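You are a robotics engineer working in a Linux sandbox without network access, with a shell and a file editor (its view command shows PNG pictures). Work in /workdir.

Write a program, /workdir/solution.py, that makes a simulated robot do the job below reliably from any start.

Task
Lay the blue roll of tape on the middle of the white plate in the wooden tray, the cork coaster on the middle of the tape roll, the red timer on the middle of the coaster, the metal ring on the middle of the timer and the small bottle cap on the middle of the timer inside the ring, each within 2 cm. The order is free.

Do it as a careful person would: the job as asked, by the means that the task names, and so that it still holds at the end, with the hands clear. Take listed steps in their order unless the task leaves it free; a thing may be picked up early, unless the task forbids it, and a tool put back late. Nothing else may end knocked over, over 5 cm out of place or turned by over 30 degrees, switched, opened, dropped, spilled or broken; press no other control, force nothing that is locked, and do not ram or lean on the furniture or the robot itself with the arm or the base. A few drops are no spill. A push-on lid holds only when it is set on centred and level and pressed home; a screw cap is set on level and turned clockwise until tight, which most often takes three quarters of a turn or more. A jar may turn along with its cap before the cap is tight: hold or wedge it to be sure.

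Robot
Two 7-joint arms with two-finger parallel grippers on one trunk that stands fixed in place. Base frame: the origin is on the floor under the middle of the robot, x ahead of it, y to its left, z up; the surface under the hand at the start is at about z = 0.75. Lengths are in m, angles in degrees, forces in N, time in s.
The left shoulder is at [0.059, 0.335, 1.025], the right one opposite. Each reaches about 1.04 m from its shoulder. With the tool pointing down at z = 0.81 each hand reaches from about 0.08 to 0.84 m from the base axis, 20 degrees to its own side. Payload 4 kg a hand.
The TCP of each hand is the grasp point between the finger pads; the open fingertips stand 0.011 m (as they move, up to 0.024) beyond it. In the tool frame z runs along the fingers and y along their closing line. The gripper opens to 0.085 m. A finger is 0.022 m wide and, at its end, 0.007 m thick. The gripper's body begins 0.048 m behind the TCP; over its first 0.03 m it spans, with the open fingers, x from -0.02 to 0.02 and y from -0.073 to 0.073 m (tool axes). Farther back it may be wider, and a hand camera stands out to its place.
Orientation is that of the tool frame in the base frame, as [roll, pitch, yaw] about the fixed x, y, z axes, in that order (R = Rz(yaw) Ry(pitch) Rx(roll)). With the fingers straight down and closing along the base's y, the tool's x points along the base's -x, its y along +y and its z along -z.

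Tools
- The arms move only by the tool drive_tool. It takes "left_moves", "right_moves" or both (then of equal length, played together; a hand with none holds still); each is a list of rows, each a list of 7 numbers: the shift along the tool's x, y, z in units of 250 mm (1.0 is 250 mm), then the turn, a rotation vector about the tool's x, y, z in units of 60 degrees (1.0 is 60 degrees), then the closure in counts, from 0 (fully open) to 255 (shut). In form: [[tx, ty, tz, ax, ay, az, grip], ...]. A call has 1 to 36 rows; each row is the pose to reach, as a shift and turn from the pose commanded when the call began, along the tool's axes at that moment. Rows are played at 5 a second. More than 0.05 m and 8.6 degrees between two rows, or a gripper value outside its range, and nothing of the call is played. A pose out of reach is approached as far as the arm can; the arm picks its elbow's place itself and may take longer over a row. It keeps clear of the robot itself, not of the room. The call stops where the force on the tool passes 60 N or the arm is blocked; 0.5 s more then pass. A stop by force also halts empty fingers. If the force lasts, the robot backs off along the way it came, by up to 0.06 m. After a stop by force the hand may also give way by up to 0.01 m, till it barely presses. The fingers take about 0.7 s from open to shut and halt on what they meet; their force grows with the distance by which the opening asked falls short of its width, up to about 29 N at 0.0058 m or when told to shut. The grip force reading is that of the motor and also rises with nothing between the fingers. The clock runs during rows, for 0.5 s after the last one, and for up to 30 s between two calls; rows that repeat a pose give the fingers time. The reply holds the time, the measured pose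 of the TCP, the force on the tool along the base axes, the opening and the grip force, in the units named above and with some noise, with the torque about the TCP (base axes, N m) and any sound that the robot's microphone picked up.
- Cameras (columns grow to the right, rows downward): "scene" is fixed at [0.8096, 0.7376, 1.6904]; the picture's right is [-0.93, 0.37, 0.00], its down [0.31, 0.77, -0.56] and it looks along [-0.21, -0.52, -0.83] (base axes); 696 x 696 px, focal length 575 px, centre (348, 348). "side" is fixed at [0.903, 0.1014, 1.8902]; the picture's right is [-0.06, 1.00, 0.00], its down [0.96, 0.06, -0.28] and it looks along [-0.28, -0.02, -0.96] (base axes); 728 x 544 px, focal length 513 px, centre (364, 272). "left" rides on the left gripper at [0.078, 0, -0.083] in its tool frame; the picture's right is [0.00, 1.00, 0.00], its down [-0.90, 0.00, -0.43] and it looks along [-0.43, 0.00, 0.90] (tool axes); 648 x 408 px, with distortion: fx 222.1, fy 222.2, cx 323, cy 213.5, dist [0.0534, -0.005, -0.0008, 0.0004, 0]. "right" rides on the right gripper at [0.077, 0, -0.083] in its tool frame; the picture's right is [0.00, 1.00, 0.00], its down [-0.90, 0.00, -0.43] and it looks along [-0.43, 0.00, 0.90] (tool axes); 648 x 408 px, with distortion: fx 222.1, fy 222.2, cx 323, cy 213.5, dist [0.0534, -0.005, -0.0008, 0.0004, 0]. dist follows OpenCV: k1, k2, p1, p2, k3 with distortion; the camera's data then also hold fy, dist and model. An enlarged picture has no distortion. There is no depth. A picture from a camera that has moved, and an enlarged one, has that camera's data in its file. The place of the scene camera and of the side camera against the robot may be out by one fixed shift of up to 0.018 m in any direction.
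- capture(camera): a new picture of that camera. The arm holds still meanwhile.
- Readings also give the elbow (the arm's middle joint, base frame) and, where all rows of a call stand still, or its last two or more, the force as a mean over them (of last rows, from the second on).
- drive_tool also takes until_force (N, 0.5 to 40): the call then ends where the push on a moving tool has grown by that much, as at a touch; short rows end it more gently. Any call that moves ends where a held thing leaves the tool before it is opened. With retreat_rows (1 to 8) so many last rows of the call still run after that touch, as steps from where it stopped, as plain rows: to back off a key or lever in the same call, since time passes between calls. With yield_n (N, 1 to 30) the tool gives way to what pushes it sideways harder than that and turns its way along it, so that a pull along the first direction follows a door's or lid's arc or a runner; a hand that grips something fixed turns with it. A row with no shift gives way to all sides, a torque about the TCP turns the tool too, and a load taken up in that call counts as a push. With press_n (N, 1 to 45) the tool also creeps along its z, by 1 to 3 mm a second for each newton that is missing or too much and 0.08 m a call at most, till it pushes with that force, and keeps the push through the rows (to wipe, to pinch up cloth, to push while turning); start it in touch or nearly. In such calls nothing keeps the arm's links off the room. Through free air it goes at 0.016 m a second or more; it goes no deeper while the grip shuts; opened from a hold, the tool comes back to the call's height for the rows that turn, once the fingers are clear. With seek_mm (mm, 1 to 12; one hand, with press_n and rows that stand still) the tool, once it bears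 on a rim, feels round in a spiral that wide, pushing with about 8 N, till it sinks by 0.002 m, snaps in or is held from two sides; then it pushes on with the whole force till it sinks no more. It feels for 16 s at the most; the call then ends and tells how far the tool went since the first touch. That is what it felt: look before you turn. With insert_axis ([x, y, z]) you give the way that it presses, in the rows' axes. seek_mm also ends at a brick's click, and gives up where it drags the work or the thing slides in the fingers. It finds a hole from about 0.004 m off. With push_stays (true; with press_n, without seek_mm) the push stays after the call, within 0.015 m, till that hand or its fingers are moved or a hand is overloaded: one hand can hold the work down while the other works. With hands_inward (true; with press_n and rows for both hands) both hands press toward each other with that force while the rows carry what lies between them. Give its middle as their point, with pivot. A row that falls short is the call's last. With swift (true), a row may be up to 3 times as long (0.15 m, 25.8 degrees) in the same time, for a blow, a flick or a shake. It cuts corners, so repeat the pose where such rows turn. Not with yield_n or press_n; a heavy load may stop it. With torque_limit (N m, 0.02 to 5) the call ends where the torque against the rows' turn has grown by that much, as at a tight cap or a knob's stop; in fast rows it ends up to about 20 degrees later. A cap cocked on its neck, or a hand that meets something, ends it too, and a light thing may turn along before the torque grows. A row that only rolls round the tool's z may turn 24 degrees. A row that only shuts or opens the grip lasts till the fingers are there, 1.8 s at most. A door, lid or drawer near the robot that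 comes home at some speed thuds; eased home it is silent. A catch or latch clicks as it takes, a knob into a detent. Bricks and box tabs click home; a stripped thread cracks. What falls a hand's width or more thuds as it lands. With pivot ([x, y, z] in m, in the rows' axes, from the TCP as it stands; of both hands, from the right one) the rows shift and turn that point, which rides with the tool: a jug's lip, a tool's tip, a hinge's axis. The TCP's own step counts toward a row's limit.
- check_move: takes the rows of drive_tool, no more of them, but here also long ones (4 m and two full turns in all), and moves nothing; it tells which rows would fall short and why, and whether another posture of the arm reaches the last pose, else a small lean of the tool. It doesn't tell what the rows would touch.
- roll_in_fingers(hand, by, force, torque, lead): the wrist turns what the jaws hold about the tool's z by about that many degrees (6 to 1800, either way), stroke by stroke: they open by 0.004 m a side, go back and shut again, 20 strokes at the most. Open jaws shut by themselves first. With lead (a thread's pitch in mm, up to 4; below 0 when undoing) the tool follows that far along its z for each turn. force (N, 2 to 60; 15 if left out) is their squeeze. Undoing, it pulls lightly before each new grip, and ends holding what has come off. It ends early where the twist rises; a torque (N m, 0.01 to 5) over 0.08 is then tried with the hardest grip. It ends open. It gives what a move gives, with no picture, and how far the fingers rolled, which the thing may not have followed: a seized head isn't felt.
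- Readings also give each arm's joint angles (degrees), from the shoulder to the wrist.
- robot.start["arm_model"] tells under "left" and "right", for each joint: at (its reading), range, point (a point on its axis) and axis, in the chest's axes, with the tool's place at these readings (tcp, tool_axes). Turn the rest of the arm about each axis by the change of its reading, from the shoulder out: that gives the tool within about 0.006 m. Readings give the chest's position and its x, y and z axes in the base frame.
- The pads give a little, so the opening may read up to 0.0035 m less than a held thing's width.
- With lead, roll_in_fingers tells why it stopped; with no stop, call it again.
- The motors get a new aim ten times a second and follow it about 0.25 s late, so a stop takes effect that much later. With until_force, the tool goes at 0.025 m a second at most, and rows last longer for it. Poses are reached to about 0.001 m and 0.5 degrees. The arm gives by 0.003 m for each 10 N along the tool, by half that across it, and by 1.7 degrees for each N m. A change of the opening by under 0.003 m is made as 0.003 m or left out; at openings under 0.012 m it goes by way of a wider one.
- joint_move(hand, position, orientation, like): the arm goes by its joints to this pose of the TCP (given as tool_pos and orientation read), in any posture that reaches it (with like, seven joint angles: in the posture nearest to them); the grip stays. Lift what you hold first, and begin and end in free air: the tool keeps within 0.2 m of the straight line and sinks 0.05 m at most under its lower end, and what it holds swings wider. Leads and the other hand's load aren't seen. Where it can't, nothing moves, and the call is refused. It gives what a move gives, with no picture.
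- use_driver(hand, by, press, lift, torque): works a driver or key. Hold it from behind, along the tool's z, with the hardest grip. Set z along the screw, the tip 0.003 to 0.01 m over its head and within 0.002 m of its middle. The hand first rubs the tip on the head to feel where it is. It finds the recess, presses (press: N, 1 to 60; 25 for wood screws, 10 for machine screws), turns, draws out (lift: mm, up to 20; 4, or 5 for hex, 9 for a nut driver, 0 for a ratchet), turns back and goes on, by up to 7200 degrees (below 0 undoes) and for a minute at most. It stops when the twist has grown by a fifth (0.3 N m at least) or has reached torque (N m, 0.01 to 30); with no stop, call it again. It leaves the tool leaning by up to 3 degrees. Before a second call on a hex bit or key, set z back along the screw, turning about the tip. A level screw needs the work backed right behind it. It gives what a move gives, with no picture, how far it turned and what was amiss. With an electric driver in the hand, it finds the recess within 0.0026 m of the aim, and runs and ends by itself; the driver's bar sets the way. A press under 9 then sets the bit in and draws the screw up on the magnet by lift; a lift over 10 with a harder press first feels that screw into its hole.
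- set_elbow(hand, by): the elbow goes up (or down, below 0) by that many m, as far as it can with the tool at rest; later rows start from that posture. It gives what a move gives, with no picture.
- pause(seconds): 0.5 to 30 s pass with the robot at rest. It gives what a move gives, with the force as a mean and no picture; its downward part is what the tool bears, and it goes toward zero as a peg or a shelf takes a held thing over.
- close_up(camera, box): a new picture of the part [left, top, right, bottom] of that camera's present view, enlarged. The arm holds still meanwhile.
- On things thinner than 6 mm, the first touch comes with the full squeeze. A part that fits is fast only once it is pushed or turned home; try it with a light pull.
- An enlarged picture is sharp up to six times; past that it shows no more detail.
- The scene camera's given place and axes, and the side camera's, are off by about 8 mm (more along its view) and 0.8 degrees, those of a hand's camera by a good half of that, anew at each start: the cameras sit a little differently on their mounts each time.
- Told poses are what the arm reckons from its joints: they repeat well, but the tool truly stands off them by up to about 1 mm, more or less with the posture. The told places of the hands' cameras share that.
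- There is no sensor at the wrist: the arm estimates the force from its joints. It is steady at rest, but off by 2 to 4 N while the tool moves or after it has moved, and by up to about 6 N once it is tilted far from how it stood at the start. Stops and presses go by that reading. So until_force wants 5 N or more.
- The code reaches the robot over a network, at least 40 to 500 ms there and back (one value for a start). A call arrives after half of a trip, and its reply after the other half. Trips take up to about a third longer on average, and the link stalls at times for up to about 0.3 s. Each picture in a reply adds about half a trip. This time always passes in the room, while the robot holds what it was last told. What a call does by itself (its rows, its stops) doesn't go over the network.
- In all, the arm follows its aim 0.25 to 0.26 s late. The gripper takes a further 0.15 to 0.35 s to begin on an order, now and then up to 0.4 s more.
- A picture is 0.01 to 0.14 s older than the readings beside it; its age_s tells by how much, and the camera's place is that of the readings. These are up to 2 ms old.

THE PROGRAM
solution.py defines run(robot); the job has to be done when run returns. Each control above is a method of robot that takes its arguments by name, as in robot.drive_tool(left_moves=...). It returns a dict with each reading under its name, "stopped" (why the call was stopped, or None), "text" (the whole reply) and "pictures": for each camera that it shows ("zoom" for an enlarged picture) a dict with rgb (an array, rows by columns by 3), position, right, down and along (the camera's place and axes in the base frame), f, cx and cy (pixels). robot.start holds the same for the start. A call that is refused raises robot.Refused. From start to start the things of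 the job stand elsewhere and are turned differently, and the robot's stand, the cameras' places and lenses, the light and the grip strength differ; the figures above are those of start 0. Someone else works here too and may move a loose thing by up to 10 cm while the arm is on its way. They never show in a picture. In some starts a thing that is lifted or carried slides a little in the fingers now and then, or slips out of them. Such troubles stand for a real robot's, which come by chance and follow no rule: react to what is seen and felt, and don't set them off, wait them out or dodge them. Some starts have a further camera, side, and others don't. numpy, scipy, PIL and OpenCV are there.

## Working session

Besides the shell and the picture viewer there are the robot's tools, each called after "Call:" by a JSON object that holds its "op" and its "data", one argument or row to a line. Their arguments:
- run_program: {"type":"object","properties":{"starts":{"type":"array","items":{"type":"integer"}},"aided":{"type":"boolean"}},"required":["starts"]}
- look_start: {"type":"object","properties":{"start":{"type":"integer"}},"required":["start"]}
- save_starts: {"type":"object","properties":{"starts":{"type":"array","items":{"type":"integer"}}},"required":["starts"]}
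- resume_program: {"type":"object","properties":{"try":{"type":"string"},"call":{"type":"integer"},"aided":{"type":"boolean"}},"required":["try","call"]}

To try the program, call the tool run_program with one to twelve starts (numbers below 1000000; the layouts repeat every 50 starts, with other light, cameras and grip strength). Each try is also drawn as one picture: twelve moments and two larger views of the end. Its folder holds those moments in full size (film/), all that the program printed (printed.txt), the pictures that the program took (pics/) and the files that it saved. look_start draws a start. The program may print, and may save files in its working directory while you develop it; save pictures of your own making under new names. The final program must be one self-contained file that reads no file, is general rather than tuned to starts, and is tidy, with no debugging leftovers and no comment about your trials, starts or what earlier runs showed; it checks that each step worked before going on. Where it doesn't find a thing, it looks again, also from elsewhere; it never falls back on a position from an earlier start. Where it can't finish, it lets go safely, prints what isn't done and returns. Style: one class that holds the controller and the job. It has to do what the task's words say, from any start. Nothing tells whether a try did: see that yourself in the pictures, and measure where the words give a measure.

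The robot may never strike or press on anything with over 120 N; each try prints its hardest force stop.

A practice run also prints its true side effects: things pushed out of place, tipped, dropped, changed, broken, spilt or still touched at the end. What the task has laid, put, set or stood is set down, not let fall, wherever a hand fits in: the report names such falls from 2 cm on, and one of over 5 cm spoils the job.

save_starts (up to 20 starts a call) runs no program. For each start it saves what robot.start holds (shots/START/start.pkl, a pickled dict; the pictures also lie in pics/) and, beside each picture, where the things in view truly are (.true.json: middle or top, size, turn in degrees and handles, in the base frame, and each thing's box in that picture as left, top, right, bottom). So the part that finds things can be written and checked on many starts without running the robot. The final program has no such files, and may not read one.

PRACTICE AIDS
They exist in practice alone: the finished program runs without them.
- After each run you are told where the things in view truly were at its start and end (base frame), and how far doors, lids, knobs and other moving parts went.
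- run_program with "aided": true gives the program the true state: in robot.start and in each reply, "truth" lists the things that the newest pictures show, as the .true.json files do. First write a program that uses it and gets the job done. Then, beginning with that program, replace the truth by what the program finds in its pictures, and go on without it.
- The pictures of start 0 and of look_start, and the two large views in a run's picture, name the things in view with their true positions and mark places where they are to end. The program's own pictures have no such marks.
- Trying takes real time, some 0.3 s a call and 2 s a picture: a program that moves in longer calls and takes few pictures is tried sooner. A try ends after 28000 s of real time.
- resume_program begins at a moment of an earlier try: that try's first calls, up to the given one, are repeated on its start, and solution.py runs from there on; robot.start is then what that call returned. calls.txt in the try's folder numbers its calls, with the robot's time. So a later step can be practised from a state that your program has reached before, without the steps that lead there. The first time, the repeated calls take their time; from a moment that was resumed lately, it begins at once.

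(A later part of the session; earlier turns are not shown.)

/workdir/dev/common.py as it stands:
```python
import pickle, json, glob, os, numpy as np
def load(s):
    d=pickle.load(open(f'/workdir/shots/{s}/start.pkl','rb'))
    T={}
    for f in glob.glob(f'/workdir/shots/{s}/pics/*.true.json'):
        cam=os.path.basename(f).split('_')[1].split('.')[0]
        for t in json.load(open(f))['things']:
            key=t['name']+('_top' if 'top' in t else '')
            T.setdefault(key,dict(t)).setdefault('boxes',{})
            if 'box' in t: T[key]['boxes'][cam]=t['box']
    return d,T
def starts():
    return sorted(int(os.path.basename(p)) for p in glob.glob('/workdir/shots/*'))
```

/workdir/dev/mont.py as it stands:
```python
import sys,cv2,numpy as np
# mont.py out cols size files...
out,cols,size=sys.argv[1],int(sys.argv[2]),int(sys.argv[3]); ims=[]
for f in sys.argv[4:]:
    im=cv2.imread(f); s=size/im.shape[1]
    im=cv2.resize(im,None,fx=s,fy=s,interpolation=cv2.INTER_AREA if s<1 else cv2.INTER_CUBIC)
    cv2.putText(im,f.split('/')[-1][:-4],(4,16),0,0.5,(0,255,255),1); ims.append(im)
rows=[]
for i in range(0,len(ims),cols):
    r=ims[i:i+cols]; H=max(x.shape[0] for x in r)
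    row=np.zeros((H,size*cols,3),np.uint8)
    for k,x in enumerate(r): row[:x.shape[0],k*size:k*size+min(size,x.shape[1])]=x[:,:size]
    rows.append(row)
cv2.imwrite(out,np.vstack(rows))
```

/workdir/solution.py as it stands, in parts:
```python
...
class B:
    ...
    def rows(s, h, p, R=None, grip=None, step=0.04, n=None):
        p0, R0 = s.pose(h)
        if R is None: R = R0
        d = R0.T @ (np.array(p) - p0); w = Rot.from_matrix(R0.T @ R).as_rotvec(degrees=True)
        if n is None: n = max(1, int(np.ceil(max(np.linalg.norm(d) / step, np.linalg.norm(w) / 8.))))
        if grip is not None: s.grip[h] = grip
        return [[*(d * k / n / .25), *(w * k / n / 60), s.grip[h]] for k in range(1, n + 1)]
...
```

View /workdir/dev/m.png

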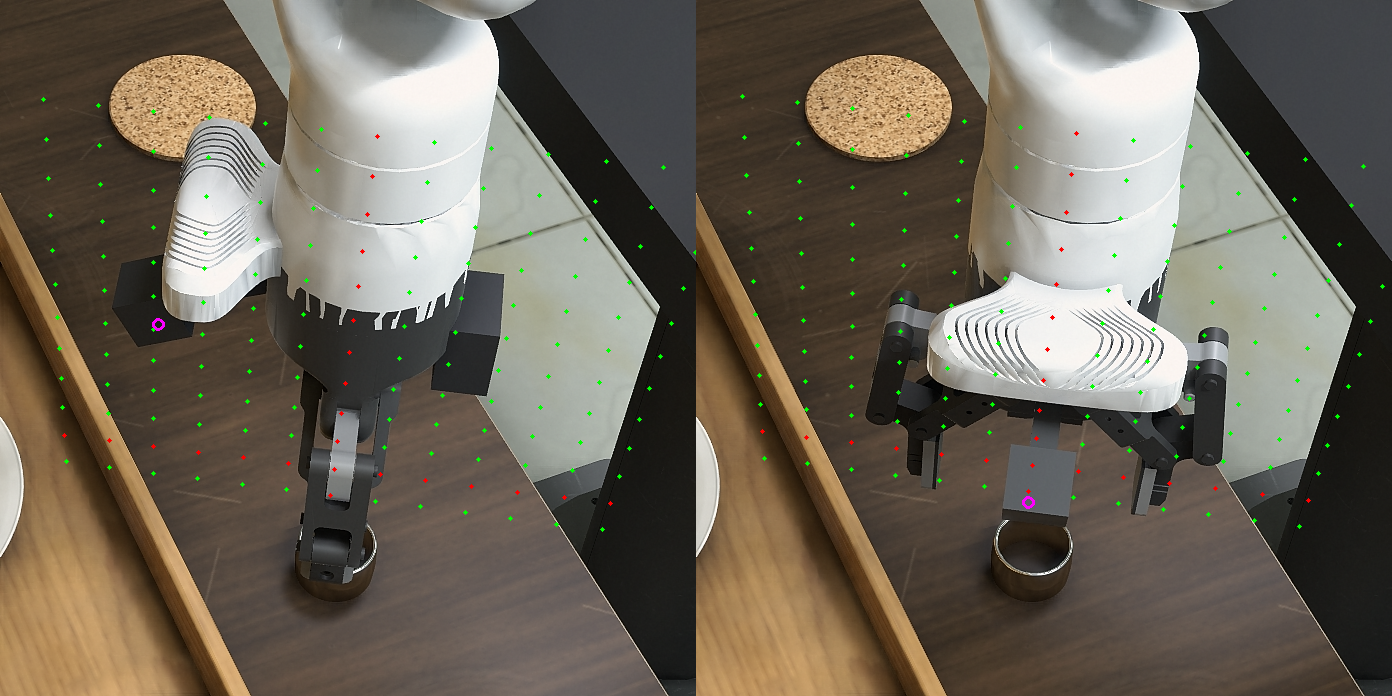

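```bash
cd /workdir/dev; python3 -c "
from common import *
import itertools
for s in starts():
    d,T=load(s)
    P={k:np.array(T[k]['centre'][:2]) for k in ('masking tape','coaster','kitchen timer','napkin ring','lid')}
    Rr={'masking tape':.056,'coaster':.05,'kitchen timer':.031,'napkin ring':.023,'lid':.016}
    pl=np.array(T['side plate_top']['top'][:2])
    g=min((round(np.linalg.norm(P[a]-P[b])-Rr[a]-Rr[b],3),a[-5:],b[-5:]) for a,b in itertools.combinations(P,2))
    t=min((round(np.linalg.norm(np.maximum(abs(P[a]-pl)-[.155,.23],0))-Rr[a],3),a[-5:]) for a in P)
    if s%2==0 or g[0]<.06 or t[0]<.04: print(s,np.round(d['left_joint angles']).astype(int),np.round(d['right_joint angles']).astype(int),float(g[0]),g[1:],float(t[0]),t[1])
"
```

```text
0 [ -6  32 -43  80  22  77 143] [ -5  18 -42  84  12  83 143] 0.087 (' tape', 'lid') 0.066  ring
2 [-25  39 -71  85  37  82 133] [-25  28 -59  83  24  82 146] 0.206 (' tape', 'lid') 0.067 aster
4 [  8  21 -31  77  10  85 141] [  30   26   54   85  -21   80 -156] 0.058 ('aster', 'timer') 0.045  tape
6 [ -1  16 -33  84   9  83 147] [-21  19 -59  85  16  85 142] 0.065 ('aster', 'timer') 0.028 timer
8 [ 14  19 -22  76   7  86 144] [  28   23   53   89  -19   77 -153] 0.073 ('aster', 'timer') 0.104 lid
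10 [ 18  23 -21  80   8  79 141] [-36  35 -78  86  34  87 138] 0.105 ('aster', 'timer') 0.09 timer
11 [ -3  21 -24  82   9  79 158] [ -6  19 -44  87  14  79 142] 0.116 (' tape', ' ring') 0.02  ring
12 [ 23  23 -16  71   6  87 142] [  32   38   72   85  -36   83 -139] 0.096 ('aster', ' ring') 0.045 timer
14 [-16  28 -49  80  21  82 147] [ -3  19 -40  86  12  79 142] 0.149 (' tape', ' ring') 0.064 aster
16 [  7  21 -31  85  11  77 141] [  39   30   66   88  -27   80 -152] 0.09 (' tape', ' ring') 0.104 lid
18 [ -2  12 -28  86   6  84 153] [-17  30 -52  82  23  80 144] 0.118 (' tape', ' ring') 0.064 aster
20 [ 13  19 -22  79   7  83 145] [-39  33 -79  84  32  89 141] 0.056 (' tape', ' ring') 0.092 timer
21 [ 44  24  -4  87   2  69 132] [ -10   27   35   72  -15   85 -137] 0.037 ('aster', 'timer') 0.028  tape
22 [ 25  19 -25  84   8  79 130] [  29   28   51   90  -22   73 -155] 0.094 ('aster', 'timer') 0.082  ring
24 [ 24  38 -18  46  11  97 143] [  23   20   50   92  -15   75 -151] 0.131 ('aster', 'timer') 0.025 timer
26 [  0  35 -43  70  23  83 139] [-49  35 -89  90  35  89 140] 0.103 ('aster', ' ring') 0.039 aster
27 [ 18  23 -22  72   8  87 141] [-42  29 -78  82  29  91 146] 0.033 (' tape', 'lid') 0.027 aster
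28 [  29   28   55   80  -23   84 -154] [ -8  33 -46  82  24  75 141] 0.102 (' tape', 'lid') 0.039 aster
30 [-19  18 -56  86  15  84 142] [-37  32 -76  83  31  89 142] 0.101 (' tape', ' ring') 0.085 timer
31 [ 14  24 -27  81  11  78 139] [  30   39   71   85  -36   82 -138] 0.108 (' tape', ' ring') 0.037  ring
32 [  -3   25   37   76  -15   84 -141] [  39   37   76   90  -36   81 -140] 0.045 (' tape', 'lid') 0.062 aster
34 [ 11  23 -29  82  11  78 139] [-39  35 -80  86  34  87 139] 0.034 (' tape', 'lid') 0.095 aster
35 [ -36   25   22   83  -10   74 -121] [ -3  32 -41  76  20  80 143] 0.184 (' tape', 'lid') 0.03 timer
36 [-16  24 -41  88  16  74 153] [  6  20 -32  77  11  86 142] 0.029 (' tape', 'lid') 0.034 aster
38 [ -1  32 -40  75  20  80 142] [-26  32 -63  86  29  80 141] 0.07 (' tape', 'lid') 0.042 aster
39 [-20  14 -30  88   7  80 169] [ 14  21 -24  76   8  85 142] 0.128 ('aster', ' ring') 0.032 timer
```

```bash
cd /workdir/dev; cat > e4.py <<'E'
import numpy as np, cv2, pickle
from scipy.spatial.transform import Rotation as Rot
np.set_printoptions(precision=4, suppress=True, linewidth=160)
UP=np.array([0,0,1.])
N={'tape':'masking tape','coaster':'coaster','timer':'kitchen timer','cap':'lid','ring':'napkin ring','plate':'side plate_top'}
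SPEC={'tape':(.056,.025,.018,.005,.044),'timer':(.031,.065,.062,.010,.085),'cap':(.016,.013,.032,.002,.056),'ring':(.023,.028,.046,.005,.07)}
def stance(head, lean):
    return Rot.from_euler('yz',[-lean,head],degrees=True).as_matrix()@np.diag([1.,-1,-1])
def ext(w): return np.interp(w,[0,.0184,.0354,.0452,.0653,.0853],[.0238,.024,.0227,.0213,.0174,.0106])
class A:
    def __init__(s,r):
        s.r=r; s.last=dict(r.start); s.T={}; s.take(r.start); s.w={'left':.0853,'right':.0853}
        s.aim={h:s.pose(h) for h in s.w}
        s.sh={'left':np.array([.06,.335,1.025]),'right':np.array([.06,-.335,1.025])}
    def take(s,rep):
        s.last.update(rep)
        for x in rep.get('truth') or []:
            k=x['name']+('_top' if 'top' in x else ''); o=s.T.get(k)
            s.T[k]=x
        return rep
    def pose(s,h): return np.array(s.last[h+'_tool_pos']), Rot.from_euler('xyz', s.last[h+'_orientation'], degrees=True).as_matrix()
    def log(s,tag,h):
        L=s.last; print(f"  {L['clock']:.0f} {tag} {h}",L[h+'_tool_pos'],'J',[round(a) for a in L[h+'_joint angles']],'F',L[h+'_ft_force'],'w',L[h+'_grip_width'],L[h+'_gripper_force'],(L['stopped'] or '')[:150], [ (k,v) for k,v in s.rep.items() if 'sound' in k or 'short' in k or 'heard' in k])
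    def move(s,tg,step=.04,pivot=None,ease=True,tag='',**kw):
        st={h:s.aim[h] for h in tg}; pv={h:(pivot or {}).get(h,np.zeros(3)) for h in tg}
        rv={h:Rot.from_matrix(st[h][1].T@tg[h][1]).as_rotvec() for h in tg}
        def at(h,t):
            R=st[h][1]@Rot.from_rotvec(rv[h]*t).as_matrix()
            return (1-t)*(st[h][0]+st[h][1]@pv[h])+t*(tg[h][0]+tg[h][1]@pv[h])-R@pv[h],R
        n=max(max((np.linalg.norm(tg[h][0]-st[h][0])+np.linalg.norm(rv[h])*np.linalg.norm(pv[h])*.5)/step,np.degrees(np.linalg.norm(rv[h]))/8) for h in tg)
        n=max(1,int(np.ceil(n*(1.5 if ease else 1)))); u=np.arange(1,n+1)/n
        ts=list(u*u*(3-2*u) if ease else u)
        while ts:
            part,ts=ts[:35],ts[35:]
            if not ts: part=part+[1.]
            a={}
            for h in tg:
                p0,R0=s.aim[h]; rows=[]
                for t in part:
                    p,R=at(h,t); rows.append([*(R0.T@(p-p0)/.25),*(Rot.from_matrix(R0.T@R).as_rotvec(degrees=True)/60),int(round(np.clip((.0853-s.w[h])*3000,0,255)))])
                a[h+'_moves']=rows
            s.rep=rep=s.take(s.r.drive_tool(**a,**kw))
            for h in tg:
                s.aim[h]=at(h,part[-1]); p,R=s.pose(h)
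                if rep['stopped']: s.aim[h]=(p,R if np.linalg.norm(rv[h])>1e-3 else s.aim[h][1])
                elif not ts and (np.linalg.norm(p-s.aim[h][0])>.003 or np.degrees(Rot.from_matrix(R.T@s.aim[h][1]).magnitude())>1):
                    print('OFF',p-s.aim[h][0],np.degrees(Rot.from_matrix(R.T@s.aim[h][1]).magnitude()), rep['text'].splitlines()[-1])
            if rep['stopped']: break
        for h in tg: s.log(tag,h)
        return rep
    def jaw(s,h,w):
        s.w[h]=w; s.rep=s.take(s.r.drive_tool(**{h+'_moves':[[0]*6+[int(round(np.clip((.0853-w)*3000,0,255)))]]*3})); s.log('jaw',h)
    def see(s,h,n):
        s.take(s.r.capture(camera=h)); t=s.T[N[n]]; print('   see',n,t.get('centre',t.get('top')),t.get('tilt'))
        return np.array(t.get('centre',t.get('top'))[:2])
    def home(s,h):
        sg=1 if h=='left' else -1
        s.rep=s.take(s.r.joint_move(hand=h,position=[.42,sg*.45,1.02],orientation=[180,0,0],like=[-17,20,0,85,0,75,0])); s.aim[h]=s.pose(h); s.log('home',h)
    def gp(s,n,xy,z,head,lean,side):
        r,H,w,c,_=SPEC[n]; R=stance(head,lean); f=stance(head,0)[:,0]; sb=np.sin(np.radians(lean))
        p=np.array([*xy,z])+f*.0088*sb+UP*(c+.011*sb)-ext(w)*R[:,2]
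        if n=='tape': p=p+side*.047*R[:,1]
        return p,R
    def reach(s,h,p,R): return np.linalg.norm(p-.3095*R[:,2]-s.sh[h])
    def bearing(s,h,xy): d=xy-s.sh[h][:2]; return np.degrees(np.arctan2(d[1],d[0]))
    def pp(s,n,h,zg,below):
        xy=s.see(h,n); g=s.see(h,'plate'); side=-1 if h=='left' else 1
        top=max(.835,zg+.02)
        for lean in range(0,45,3):
            if max(s.reach(h,*s.gp(n,q,top+.02,s.bearing(h,q),lean,side)) for q in (xy,g))<.715: break
        print(n,h,'lean',lean)
        for k in range(4):
            p,R=s.gp(n,xy,.75,s.bearing(h,xy),lean,side); s.w[h]=SPEC[n][4]
            s.move({h:(p+UP*.1,R)},tag='hover')
            xy2=s.see(h,n)
            if np.linalg.norm(xy2-xy)>.003: print('MOVED',xy2-xy); xy=xy2; continue
            s.move({h:(p,R)},step=.01,ease=False,until_force=10,tag='down')
            xy2=s.see(h,n)
            if np.linalg.norm(xy2-xy)>.003: print('MOVED LATE',xy2-xy); xy=xy2; s.move({h:(p+UP*.1,R)}); continue
            break
        s.jaw(h,SPEC[n][2]-.008)
        s.move({h:(p+UP*(top-.75),R)},step=.025,tag='lift'); s.see(h,n)
        p,R=s.gp(n,g,top,s.bearing(h,g),lean,side)
        s.move({h:(p,R)},step=.03,tag='carry'); q=s.see(h,n)
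        s.take(s.r.close_up(camera=h,box=[160,110,486,340]))
        if np.linalg.norm(q-g)>.015: print('LOST',n); s.jaw(h,.0853); s.move({h:(p+UP*.08,R)}); s.see(h,n); s.take(s.r.capture(camera='scene')); return False
        p[:2]+=g-q
        s.move({h:(p+UP*(zg+.008-top),R)},step=.01,ease=False,until_force=8,tag='lower')
        s.move({h:(p+UP*(zg-.003-top),R)},step=.001,ease=False,until_force=5,tag='touch'); print('   touch dz',round(s.pose(h)[0][2]-(p[2]+zg-top),4))
        s.jaw(h,SPEC[n][4]); s.see(h,n)
        s.move({h:(s.aim[h][0]+UP*.08,R)},step=.03,tag='leave'); s.see(h,n)
        s.take(s.r.close_up(camera=h,box=[160,110,486,340]))
        return True
    def park(s,h):
        sg=1 if h=='left' else -1
        s.move({h:(np.array([.42,sg*.45,1.02]),stance(0,0))},tag='park')
    def pinch(s,xy,z,head,lean,gap):
        out={};pv={}
        R=stance(head,lean); F=stance(head,0)
        for h,sg in(('left',-1),('right',1)):
            c=np.array([*xy,z]); p=c+F[:,0]*(-.011+.008*min(lean/15,1)+.0)+UP*.0008+sg*F[:,1]*(.0996+gap)+.011*R[:,0]-.0106*R[:,2]
            out[h]=(p,R); pv[h]=R.T@(c-p)
        return out,pv
    def coaster(s):
        xy=s.see('right','coaster'); g=s.see('right','plate')
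        s.w={'left':.0853,'right':.0853}
        def ok(q,hd,lean,z): return max(s.reach(h,*t) for h,t in s.pinch(q,z,hd,lean,0)[0].items())
        for lean in range(15,40,3):
            h2=min(range(-30,31,5),key=lambda hd:ok(g,hd,lean,.84)); h1=min(range(-30,31,5),key=lambda hd:max(ok(xy,hd,lean,.84),.69)+abs(hd)*1e-4)
            if max(ok(g,h2,lean,.84),ok(xy,h1,lean,.84))<.715: break
        print('coaster lean',lean,h1,h2)
        for k in range(3):
            s.move(s.pinch(xy,.86,h1,lean,.01)[0],tag='hover')
            xy2=s.see('left','coaster')
            if np.linalg.norm(xy2-xy)>.003: print('MOVED',xy2-xy); xy=xy2; continue
            s.move(s.pinch(xy,.75,h1,lean,.01)[0],step=.01,ease=False,until_force=8,tag='down')
            xy2=s.see('left','coaster')
            if np.linalg.norm(xy2-xy)>.003: print('MOVED LATE',xy2-xy); xy=xy2; s.move(s.pinch(xy,.86,h1,lean,.01)[0]); continue
            break
        s.move(s.pinch(xy,.75,h1,lean,-.004)[0],step=.003,tag='pinch')
        t,pv=s.pinch(xy,.835,h1,lean,-.004); s.move(t,step=.015,tag='lift'); s.see('left','coaster')
        t,pv=s.pinch(g,.835,h2,lean,-.004); s.move(t,step=.025,pivot=pv,tag='carry'); s.see('left','coaster')
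        s.take(s.r.close_up(camera='left',box=[0,60,648,408]))
        s.move(s.pinch(g,.7905,h2,lean,-.004)[0],step=.006,tag='lower'); s.see('left','coaster')
        s.move(s.pinch(g,.7905,h2,lean,.01)[0],step=.003,tag='free')
        s.move(s.pinch(g,.88,h2,lean,.01)[0],tag='leave'); s.see('left','coaster')
        s.move({h:(np.array([.42,sg*.45,1.02]),stance(0,0)) for h,sg in(('left',1),('right',-1))},tag='park')
def run(robot):
    s=A(robot)
    s.home('left'); s.home('right')
    s.pp('tape','left',.765,'plate'); s.park('left')
    s.coaster()
    s.pp('timer','right',.796,'coaster'); s.park('right')
    s.pp('cap','left',.861,'timer')
    s.move({'left':(s.aim['left'][0]+np.array([-.1,.15,0]),s.aim['left'][1])})
    s.pp('ring','left',.861,'timer'); s.park('left')
    s.take(robot.capture(camera='scene'))
    print({k:(v.get('centre'),v.get('tilt'),v.get('now')) for k,v in s.T.items() if k in list(N.values())+['dial']})
E
cp e4.py ../solution.py
```

```text
(no output)
```

Call:
{"op": "run_program", "data": {
  "starts": [0],
  "aided": true
}}

```text
start 0: the program ran to its end; ended at 196 s after 101 calls; force stops 0; side effects: none; picture: runs/007_start0/film.png
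truly, at the start (base frame, m): masking tape middle [0.757, 0.574, 0.762], turned 57.0 degrees; side plate top [0.73, 0.066, 0.765], turned -90.0 degrees; coaster middle [0.422, -0.179, 0.753], turned 39.0 degrees; kitchen timer middle [0.734, -0.399, 0.767], turned -3.0 degrees; coaster top [0.422, -0.179, 0.756], turned 39.0 degrees; napkin ring middle [0.486, 0.202, 0.764], turned 31.0 degrees; dial middle [0.734, -0.399, 0.798], turned to 0.0 degrees (shut 0.0, open 355.0); lid middle [0.77, 0.416, 0.756], turned -90.0 degrees; side plate middle [0.73, 0.066, 0.769], turned -90.0 degrees; wooden tray middle [0.73, 0.066, 0.781], turned -90.0 degrees
truly, at the end (base frame, m): masking tape middle [0.73, 0.067, 0.778], turned 22.0 degrees; side plate top [0.73, 0.066, 0.765], turned -90.0 degrees; coaster middle [0.729, 0.066, 0.793], turned 19.0 degrees; kitchen timer middle [0.73, 0.066, 0.813], turned 34.0 degrees; coaster top [0.729, 0.066, 0.796], turned 19.0 degrees; napkin ring middle [0.731, 0.068, 0.872], turned 23.0 degrees; dial middle [0.73, 0.066, 0.844], turned to 0.0 degrees (shut 0.0, open 355.0); lid middle [0.73, 0.066, 0.865], turned -119.0 degrees
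truly, parts that move: dial turns from 0 (shut) to 355 (open) degrees: 0 at the start, 0 to 0 on the way, 0 at the end; box end flap turns from 0 (shut) to 90 (open) degrees: 0 at the start, 0 to 0 on the way, 0 at the end
.2] w 0.0551 0.1  []
   see cap [0.73, 0.066, 0.865] 0
OFF [-0.0021 -0.0015  0.0016] 0.3457953662033907 chest axes: [[1.0, 0.0, 0.0], [0.0, 1.0, 0.0], [0.0, 0.0, 1.0]]
  159 leave left [0.7278, 0.0663, 0.966] J [16, 59, -24, 28, 21, 85, -5] F [0.3, -0.7, -0.5] w 0.0551 0.1  []
   see cap [0.73, 0.066, 0.865] 0
  162  left [0.6291, 0.2171, 0.9658] J [-6, 37, -29, 75, 18, 63, -1] F [-0.5, -0.1, -0.1] w 0.0551 0.0  []
   see ring [0.486, 0.202, 0.764] 0
   see plate [0.73, 0.066, 0.765] None
ring left lean 9
  165 hover left [0.483, 0.2011, 0.8776] J [-2, 27, -25, 111, 19, 37, -17] F [1.6, 0.7, 1.0] w 0.0704 0.1  []
   see ring [0.486, 0.202, 0.764] 0
  171 down left [0.4837, 0.2007, 0.7776] J [6, 38, -16, 116, 28, 20, -26] F [0.1, 0.6, -1.3] w 0.0704 0.0  []
   see ring [0.486, 0.202, 0.764] 0
  173 jaw left [0.484, 0.2008, 0.778] J [5, 38, -16, 116, 28, 20, -25] F [-0.1, 0.5, -1.0] w 0.0449 28.1  []
  176 lift left [0.4841, 0.2015, 0.9087] J [-4, 24, -28, 108, 17, 42, -15] F [0.5, -0.1, -0.4] w 0.0449 28.3  []
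   see ring [0.485, 0.201, 0.894] 0
OFF [-0.0014 -0.0026  0.001 ] 0.5045436247341781 chest axes: [[1.0, 0.0, 0.0], [0.0, 1.0, 0.0], [0.0, 0.0, 1.0]]
  180 carry left [0.7268, 0.0641, 0.9096] J [15, 60, -23, 38, 22, 76, -7] F [0.5, 0.9, -0.3] w 0.0445 27.2  []
   see ring [0.728, 0.064, 0.895] 0
  182 lower left [0.7287, 0.067, 0.8979] J [15, 60, -23, 39, 22, 74, -7] F [2.4, -0.3, 0.2] w 0.0445 27.2  []
OFF [-0.0011 -0.0026  0.0015] 0.504543624734179 chest axes: [[1.0, 0.0, 0.0], [0.0, 1.0, 0.0], [0.0, 0.0, 1.0]]
  186 touch left [0.7291, 0.0661, 0.8871] J [15, 60, -23, 40, 22, 73, -8] F [0.7, -0.1, 1.1] w 0.0445 27.1  []
   touch dz -0.0015
  187 jaw left [0.7291, 0.0662, 0.8872] J [14, 60, -23, 40, 21, 73, -7] F [0.8, 0.5, 0.7] w 0.0697 0.0  []
   see ring [0.731, 0.068, 0.872] 2
OFF [-0.0024 -0.0026  0.0015] 0.5626405667442764 chest axes: [[1.0, 0.0, 0.0], [0.0, 1.0, 0.0], [0.0, 0.0, 1.0]]
  190 leave left [0.7278, 0.0661, 0.9671] J [16, 59, -23, 28, 20, 86, -5] F [1.0, -0.8, 0.4] w 0.0697 0.2  []
   see ring [0.731, 0.068, 0.872] 2
  195 park left [0.4191, 0.4488, 1.0195] J [-38, 13, -23, 98, 5, 70, 13] F [1.4, 0.7, -0.1] w 0.0697 0.1  []
{'masking tape': ([0.73, 0.067, 0.778], 0, None), 'side plate_top': (None, None, None), 'coaster': ([0.729, 0.066, 0.793], 0, None), 'kitchen timer': ([0.73, 0.066, 0.813], 0, None), 'napkin ring': ([0.731, 0.068, 0.872], 2, None), 'dial': ([0.73, 0.066, 0.844], None, 0.0), 'lid': ([0.73, 0.066, 0.865], 0, None)}
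```

```bash
cd /workdir/runs/007_start0; cut -c1-170 printed.txt | head -120
```

```text
  7 home left [0.4202, 0.45, 1.0198] J [-30, 12, -14, 98, 3, 70, 15] F [1.3, -0.2, 0.3] w 0.0853 0.1  []
  15 home right [0.4196, -0.45, 1.0201] J [-30, 12, -13, 98, 3, 70, 15] F [-0.3, 0.9, -1.2] w 0.0853 0.2  []
   see tape [0.757, 0.574, 0.762] 0
   see plate [0.73, 0.066, 0.765] None
tape left lean 9
  19 hover left [0.7401, 0.6179, 0.8819] J [-24, 64, -5, 31, 4, 76, 3] F [1.2, -0.2, 0.3] w 0.0435 0.0  []
   see tape [0.757, 0.574, 0.762] 0
  25 down left [0.7398, 0.6174, 0.7817] J [-25, 68, -4, 40, 4, 64, 3] F [1.5, -0.3, 0.9] w 0.0435 0.1  []
   see tape [0.757, 0.574, 0.762] 0
  27 jaw left [0.7401, 0.6174, 0.7813] J [-24, 68, -4, 39, 4, 63, 3] F [1.9, -0.7, 0.5] w 0.0187 26.4  []
  29 lift left [0.7398, 0.6179, 0.8668] J [-24, 64, -4, 33, 3, 74, 3] F [1.4, -0.8, 0.2] w 0.0187 26.4  []
   see tape [0.756, 0.575, 0.848] 0
  36 carry left [0.746, 0.1101, 0.8665] J [14, 60, -11, 42, 10, 69, 0] F [-0.5, 1.1, -0.6] w 0.018 23.9  []
   see tape [0.732, 0.067, 0.848] 3
  40 lower left [0.7437, 0.1094, 0.805] J [14, 63, -10, 47, 10, 61, -1] F [1.3, 0.5, -1.4] w 0.0173 21.5  []
  43 touch left [0.7441, 0.11, 0.8007] J [14, 64, -10, 47, 10, 61, -1] F [1.4, 0.5, 1.4] w 0.0173 20.3 stopped in row 9 (left hand): the force on the tool changed by as m
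   touch dz 0.0053
  45 jaw left [0.7441, 0.11, 0.8008] J [14, 64, -11, 47, 10, 61, 0] F [1.3, 0.8, -0.4] w 0.0439 0.1  []
   see tape [0.73, 0.067, 0.778] 0
  47 leave left [0.7433, 0.1096, 0.8804] J [14, 60, -11, 41, 10, 71, 1] F [1.5, -0.5, -0.3] w 0.0439 0.1  []
   see tape [0.73, 0.067, 0.778] 0
  52 park left [0.4191, 0.4498, 1.0187] J [-22, 11, -4, 99, 1, 69, 18] F [1.4, -1.1, 0.8] w 0.0439 0.1  []
   see coaster [0.422, -0.179, 0.753] 0
   see plate [0.73, 0.066, 0.765] None
coaster lean 15 0 -20
  58 hover left [0.4265, -0.0699, 0.8726] J [47, 36, -11, 92, 27, 46, -74] F [1.1, -1.0, 0.3] w 0.0853 0.1  []
  58 hover right [0.4266, -0.2889, 0.8735] J [-2, 16, -12, 129, 16, 21, -23] F [0.1, -1.3, 0.1] w 0.0853 0.0  []
   see coaster [0.422, -0.179, 0.753] 0
  64 down left [0.4266, -0.0699, 0.7629] J [50, 47, -6, 97, 33, 32, -82] F [0.7, -0.8, 2.2] w 0.0853 0.0  []
  64 down right [0.4259, -0.289, 0.7635] J [13, 34, 7, 136, 22, -5, -30] F [-0.8, -0.5, 0.6] w 0.0853 0.0  []
   see coaster [0.422, -0.179, 0.753] 0
  67 pinch left [0.4266, -0.0836, 0.7631] J [51, 48, -6, 94, 32, 34, -81] F [1.3, 3.0, 1.1] w 0.0857 0.0  []
  67 pinch right [0.4268, -0.2749, 0.7637] J [16, 34, 8, 136, 21, -4, -31] F [0.1, -4.7, -1.3] w 0.0853 0.2  []
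  70 lift left [0.427, -0.0836, 0.8474] J [49, 40, -10, 91, 28, 44, -75] F [-0.5, 0.8, 0.0] w 0.0853 0.0  []
  70 lift right [0.4268, -0.2747, 0.8487] J [5, 20, -7, 131, 20, 16, -30] F [-1.7, -3.3, -2.1] w 0.0853 0.0  []
   see coaster [0.422, -0.179, 0.838] 1
  77 carry left [0.767, 0.1541, 0.8484] J [4, 60, -26, 52, 25, 57, -6] F [1.3, 1.7, 0.3] w 0.0853 0.1  []
  77 carry right [0.7013, -0.0256, 0.8476] J [31, 58, 2, 50, 11, 62, -54] F [-1.3, -3.0, -0.6] w 0.0853 0.1  []
   see coaster [0.729, 0.066, 0.839] 1
  81 lower left [0.7674, 0.1539, 0.8041] J [3, 63, -26, 54, 28, 53, -7] F [1.0, 1.6, -0.6] w 0.0853 0.1  []
  81 lower right [0.7017, -0.0255, 0.8038] J [31, 61, 2, 52, 11, 57, -55] F [-0.7, -4.6, 0.7] w 0.0853 0.0  []
   see coaster [0.73, 0.066, 0.794] 1
  84 free left [0.7722, 0.1672, 0.804] J [2, 63, -27, 54, 27, 53, -6] F [0.8, 0.3, 0.5] w 0.0853 0.0  []
  84 free right [0.6965, -0.0383, 0.804] J [30, 59, 2, 56, 11, 55, -55] F [-0.2, -0.1, -1.1] w 0.0853 0.2  []
  85 leave left [0.7718, 0.1661, 0.8945] J [3, 58, -28, 48, 25, 64, -3] F [1.5, -1.0, 0.5] w 0.0853 0.0  []
  85 leave right [0.6963, -0.0379, 0.8936] J [30, 54, 2, 50, 11, 66, -52] F [0.1, -1.3, -2.1] w 0.0853 0.1  []
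   see coaster [0.729, 0.066, 0.793] 0
  91 park left [0.4193, 0.4494, 1.0193] J [-42, 13, -28, 98, 6, 70, 12] F [-0.1, -0.1, 0.1] w 0.0853 0.1  []
  91 park right [0.4199, -0.4498, 1.0195] J [-21, 12, -3, 98, 1, 70, 18] F [1.0, 1.0, -1.3] w 0.0853 0.0  []
   see timer [0.734, -0.399, 0.767] 0
   see plate [0.73, 0.066, 0.765] None
timer right lean 18
  95 hover right [0.7309, -0.3979, 0.8796] J [-6, 46, -1, 72, 1, 45, 0] F [-1.0, -1.6, -1.2] w 0.0853 0.1  []
   see timer [0.734, -0.399, 0.767] 0
  100 down right [0.7309, -0.3983, 0.7796] J [-6, 54, -1, 76, 1, 33, 0] F [-0.9, -1.5, 0.6] w 0.0853 0.1  []
   see timer [0.734, -0.399, 0.767] 0
  103 jaw right [0.7309, -0.3984, 0.78] J [-6, 54, -1, 76, 1, 32, 0] F [-1.2, -1.3, 0.5] w 0.0619 28.7  []
  106 lift right [0.7312, -0.3984, 0.8647] J [-6, 47, -1, 73, 1, 43, 0] F [-0.9, -2.0, -2.8] w 0.0619 28.8  []
   see timer [0.734, -0.398, 0.852] 0
  112 carry right [0.7271, 0.0648, 0.865] J [28, 62, -6, 39, 6, 61, -2] F [-0.8, -2.6, -2.3] w 0.0619 28.1  []
   see timer [0.73, 0.067, 0.852] 0
  115 lower right [0.7269, 0.064, 0.8343] J [28, 64, -6, 42, 6, 57, -2] F [-0.6, -0.5, -1.8] w 0.0619 28.1  []
  118 touch right [0.7274, 0.0636, 0.8263] J [28, 64, -6, 42, 6, 56, -2] F [0.3, -1.7, 1.8] w 0.0619 28.6 stopped in row 13 (right hand): the force on the tool changed by
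   touch dz -0.0003
  120 jaw right [0.7275, 0.0635, 0.8263] J [28, 64, -6, 42, 6, 56, -2] F [0.3, -1.8, 1.1] w 0.0853 0.0  []
   see timer [0.73, 0.066, 0.813] 0
  122 leave right [0.7272, 0.0642, 0.9064] J [29, 61, -6, 34, 6, 67, -2] F [-0.4, -0.7, -0.2] w 0.0853 0.1  []
   see timer [0.73, 0.066, 0.813] 0
  129 park right [0.4195, -0.45, 1.0208] J [-15, 12, 5, 98, -1, 70, 20] F [0.0, 1.1, -0.2] w 0.0853 0.1  []
   see cap [0.77, 0.416, 0.756] 0
   see plate [0.73, 0.066, 0.765] None
cap left lean 9
  134 hover left [0.7678, 0.4139, 0.8776] J [-13, 59, -20, 44, 18, 70, -7] F [0.6, 0.6, 0.2] w 0.0564 0.1  []
   see cap [0.77, 0.416, 0.756] 0
  139 down left [0.768, 0.4134, 0.7777] J [-13, 65, -18, 50, 19, 58, -8] F [0.6, 0.6, 0.1] w 0.0564 0.1  []
   see cap [0.77, 0.416, 0.756] 0
  142 jaw left [0.7685, 0.4129, 0.7771] J [-13, 65, -18, 50, 19, 58, -8] F [1.2, 1.1, 0.7] w 0.0313 27.8  []
  144 lift left [0.768, 0.4139, 0.9088] J [-13, 58, -21, 40, 18, 74, -6] F [1.6, 0.3, -0.6] w 0.0313 28.3  []
   see cap [0.769, 0.414, 0.888] 0
  149 carry left [0.7269, 0.065, 0.9089] J [15, 60, -24, 38, 22, 76, -8] F [0.1, 0.3, 0.2] w 0.0313 27.7  []
   see cap [0.728, 0.065, 0.888] 0
  152 lower left [0.7292, 0.0658, 0.8973] J [14, 60, -24, 39, 22, 74, -8] F [0.1, -0.8, 1.1] w 0.0313 28.0  []
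  155 touch left [0.7288, 0.0657, 0.8859] J [14, 61, -24, 40, 22, 73, -8] F [0.6, 0.0, 0.9] w 0.0313 28.2  []
   touch dz -0.0015
  157 jaw left [0.7288, 0.0656, 0.886] J [14, 61, -24, 40, 22, 73, -8] F [0.7, 0.0, 1.2] w 0.0551 0.1  []
   see cap [0.73, 0.066, 0.865] 0
OFF [-0.0021 -0.0015  0.0016] 0.3457953662033907 chest axes: [[1.0, 0.0, 0.0], [0.0, 1.0, 0.0], [0.0, 0.0, 1.0]]
  159 leave left [0.7278, 0.0663, 0.966] J [16, 59, -24, 28, 21, 85, -5] F [0.3, -0.7, -0.5] w 0.0551 0.1  []
   see cap [0.73, 0.066, 0.865] 0
  162  left [0.6291, 0.2171, 0.9658] J [-6, 37, -29, 75, 18, 63, -1] F [-0.5, -0.1, -0.1] w 0.0551 0.0  []
   see ring [0.486, 0.202, 0.764] 0
   see plate [0.73, 0.066, 0.765] None
ring left lean 9
  165 hover left [0.483, 0.2011, 0.8776] J [-2, 27, -25, 111, 19, 37, -17] F [1.6, 0.7, 1.0] w 0.0704 0.1  []
   see ring [0.486, 0.202, 0.764] 0
  171 down left [0.4837, 0.2007, 0.7776] J [6, 38, -16, 116, 28, 20, -26] F [0.1, 0.6, -1.3] w 0.0704 0.0  []
   see ring [0.486, 0.202, 0.764] 0
  173 jaw left [0.484, 0.2008, 0.778] J [5, 38, -16, 116, 28, 20, -25] F [-0.1, 0.5, -1.0] w 0.0449 28.1  []
  176 lift left [0.4841, 0.2015, 0.9087] J [-4, 24, -28, 108, 17, 42, -15] F [0.5, -0.1, -0.4] w 0.0449 28.3  []
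   see ring [0.485, 0.201, 0.894] 0
OFF [-0.0014 -0.0026  0.001 ] 0.5045436247341781 chest axes: [[1.0, 0.0, 0.0], [0.0, 1.0, 0.0], [0.0, 0.0, 1.0]]
  180 carry left [0.7268, 0.0641, 0.9096] J [15, 60, -23, 38, 22, 76, -7] F [0.5, 0.9, -0.3] w 0.0445 27.2  []
   see ring [0.728, 0.064, 0.895] 0
  182 lower left [0.7287, 0.067, 0.8979] J [15, 60, -23, 39, 22, 74, -7] F [2.4, -0.3, 0.2] w 0.0445 27.2  []
OFF [-0.0011 -0.0026  0.0015] 0.504543624734179 chest axes: [[1.0, 0.0, 0.0], [0.0, 1.0, 0.0], [0.0, 0.0, 1.0]]
  186 touch left [0.7291, 0.0661, 0.8871] J [15, 60, -23, 40, 22, 73, -8] F [0.7, -0.1, 1.1] w 0.0445 27.1  []
   touch dz -0.0015
  187 jaw left [0.7291, 0.0662, 0.8872] J [14, 60, -23, 40, 21, 73, -7] F [0.8, 0.5, 0.7] w 0.0697 0.0  []
   see ring [0.731, 0.068, 0.872] 2
OFF [-0.0024 -0.0026  0.0015] 0.5626405667442764 chest axes: [[1.0, 0.0, 0.0], [0.0, 1.0, 0.0], [0.0, 0.0, 1.0]]
  190 leave left [0.7278, 0.0661, 0.9671] J [16, 59, -23, 28, 20, 86, -5] F [1.0, -0.8, 0.4] w 0.0697 0.2  []
   see ring [0.731, 0.068, 0.872] 2
  195 park left [0.4191, 0.4488, 1.0195] J [-38, 13, -23, 98, 5, 70, 13] F [1.4, 0.7, -0.1] w 0.0697 0.1  []
{'masking tape': ([0.73, 0.067, 0.778], 0, None), 'side plate_top': (None, None, None), 'coaster': ([0.729, 0.066, 0.793], 0, None), 'kitchen timer': ([0.73, 0.066, 0.813
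```

```bash
cd /workdir/runs/007_start0; python3 ../../dev/mont.py ../../dev/m.png 3 600 pics/*zoom.png
```

```text
(no output)
```

View /workdir/dev/m.png

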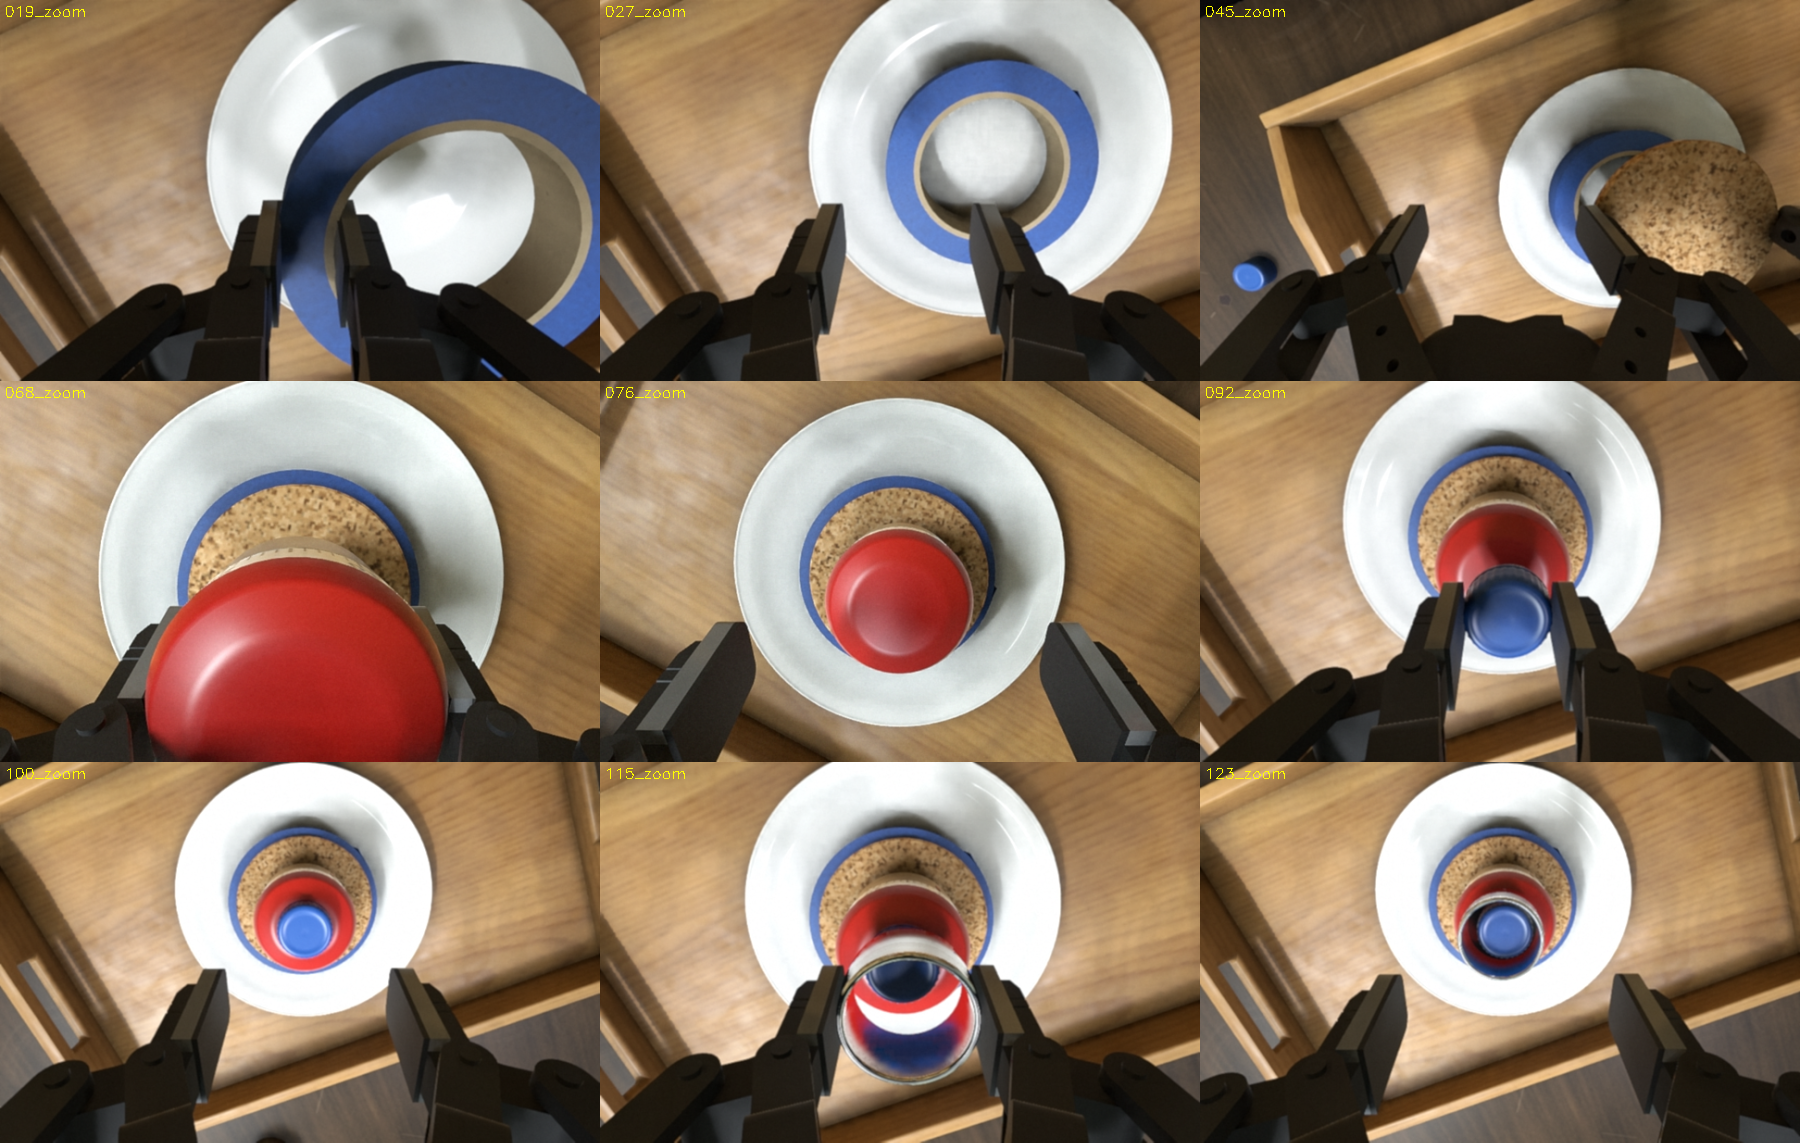

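View /workdir/runs/007_start0/film.png

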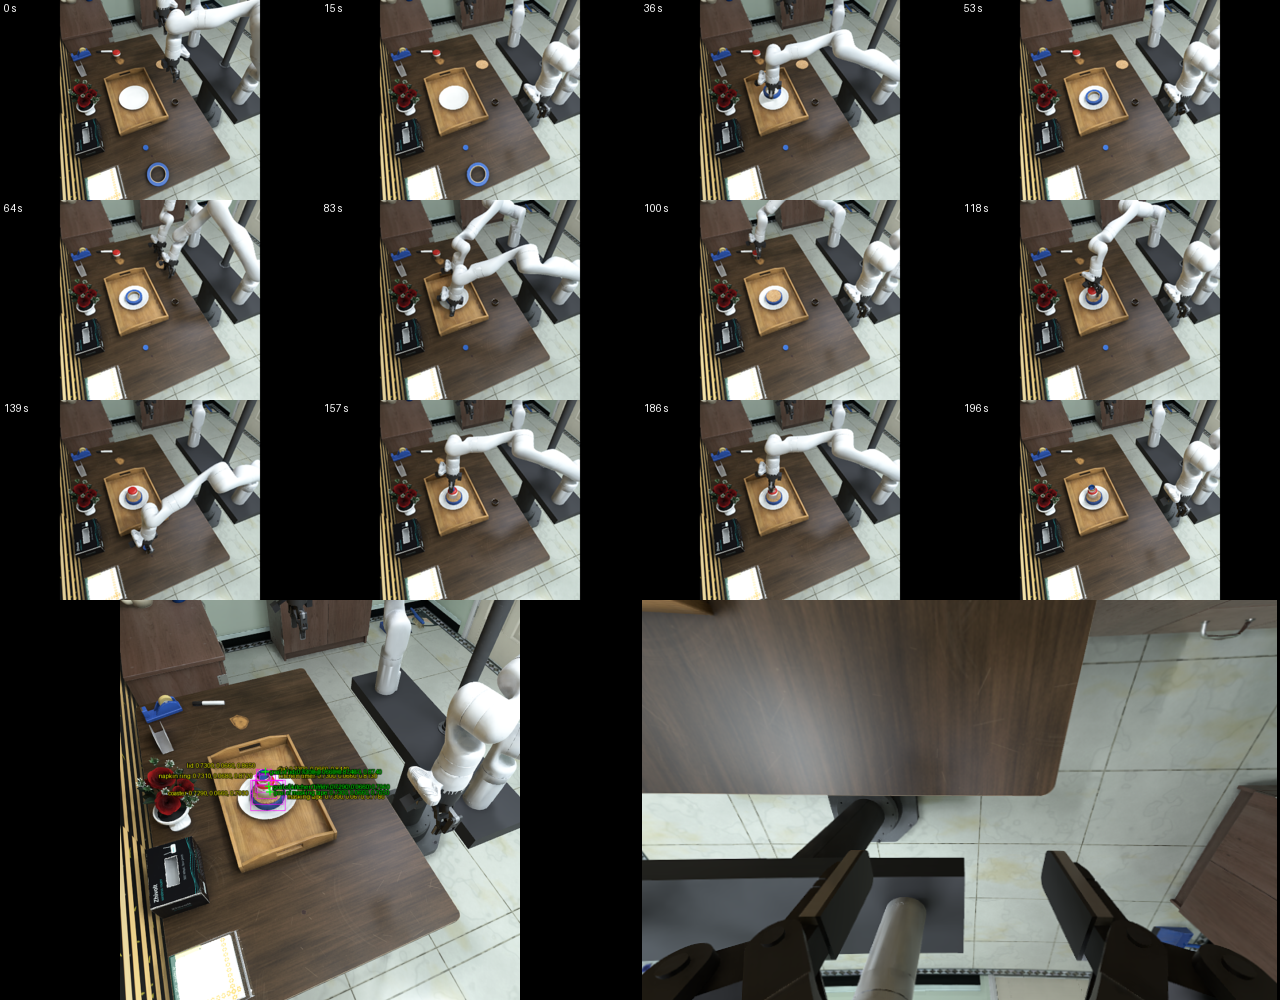

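```bash
cd /workdir/dev; python3 - <<'E'
s=open('e4.py').read()
s=s.replace("UP=np.array([0,0,1.])","""UP=np.array([0,0,1.])
import builtins
LOG=open('log.txt','w'); REC=[]
def print(*a): builtins.print(*a,file=LOG,flush=True)""")
s=s.replace("""            s.T[k]=x
""","""            s.T[k]=x
            if o and 'centre' in x and np.linalg.norm(np.array(o['centre'])-x['centre'])>.004 and k not in ('dial',getattr(s,'cur',None)): print('SHIFT',k,o['centre'],x['centre'],x.get('tilt'),s.last['clock'])
        if rep.get('pictures'):
            pickle.dump({k:v for k,v in {**s.last,'T':dict(s.T),'pictures':rep['pictures']}.items() if k not in('arm_model','text')},open(f'rec{len(REC):03d}.pkl','wb')); REC.append(1)
""")
s=s.replace("xy=s.see(h,n); g=","s.take(s.r.capture(camera='side')); s.cur=N[n]; xy=s.see(h,n); g=").replace("xy=s.see('right','coaster');","s.take(s.r.capture(camera='side')); s.cur='coaster'; xy=s.see('right','coaster');")
s=s.replace("""            if rep['stopped']: break""","""                if not rep['stopped'] and not ts:
                    a,Ra=s.aim[h]; s.aim[h]=(a+.4*(p-a),Ra@Rot.from_rotvec(.4*Rot.from_matrix(Ra.T@R).as_rotvec()).as_matrix())
            if rep['stopped']: break""")
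s=s.replace(".861",".8585").replace("(.056,.025,.018,.005,.044)","(.056,.025,.018,.002,.044)").replace("s.jaw(h,SPEC[n][2]-.008)","s.jaw(h,SPEC[n][2]-.012)")
s=s.replace("(L['stopped'] or '')[:150], [ (k,v) for k,v in s.rep.items() if 'sound' in k or 'short' in k or 'heard' in k]","(L['stopped'] or '')[:200], [l for l in s.rep['text'].splitlines() if not l.startswith(('left_','right_','clock','chest','stopped')) and 'joints allow' not in l]")
open('../solution.py','w').write(s)
E
```

```text
(no output)
```

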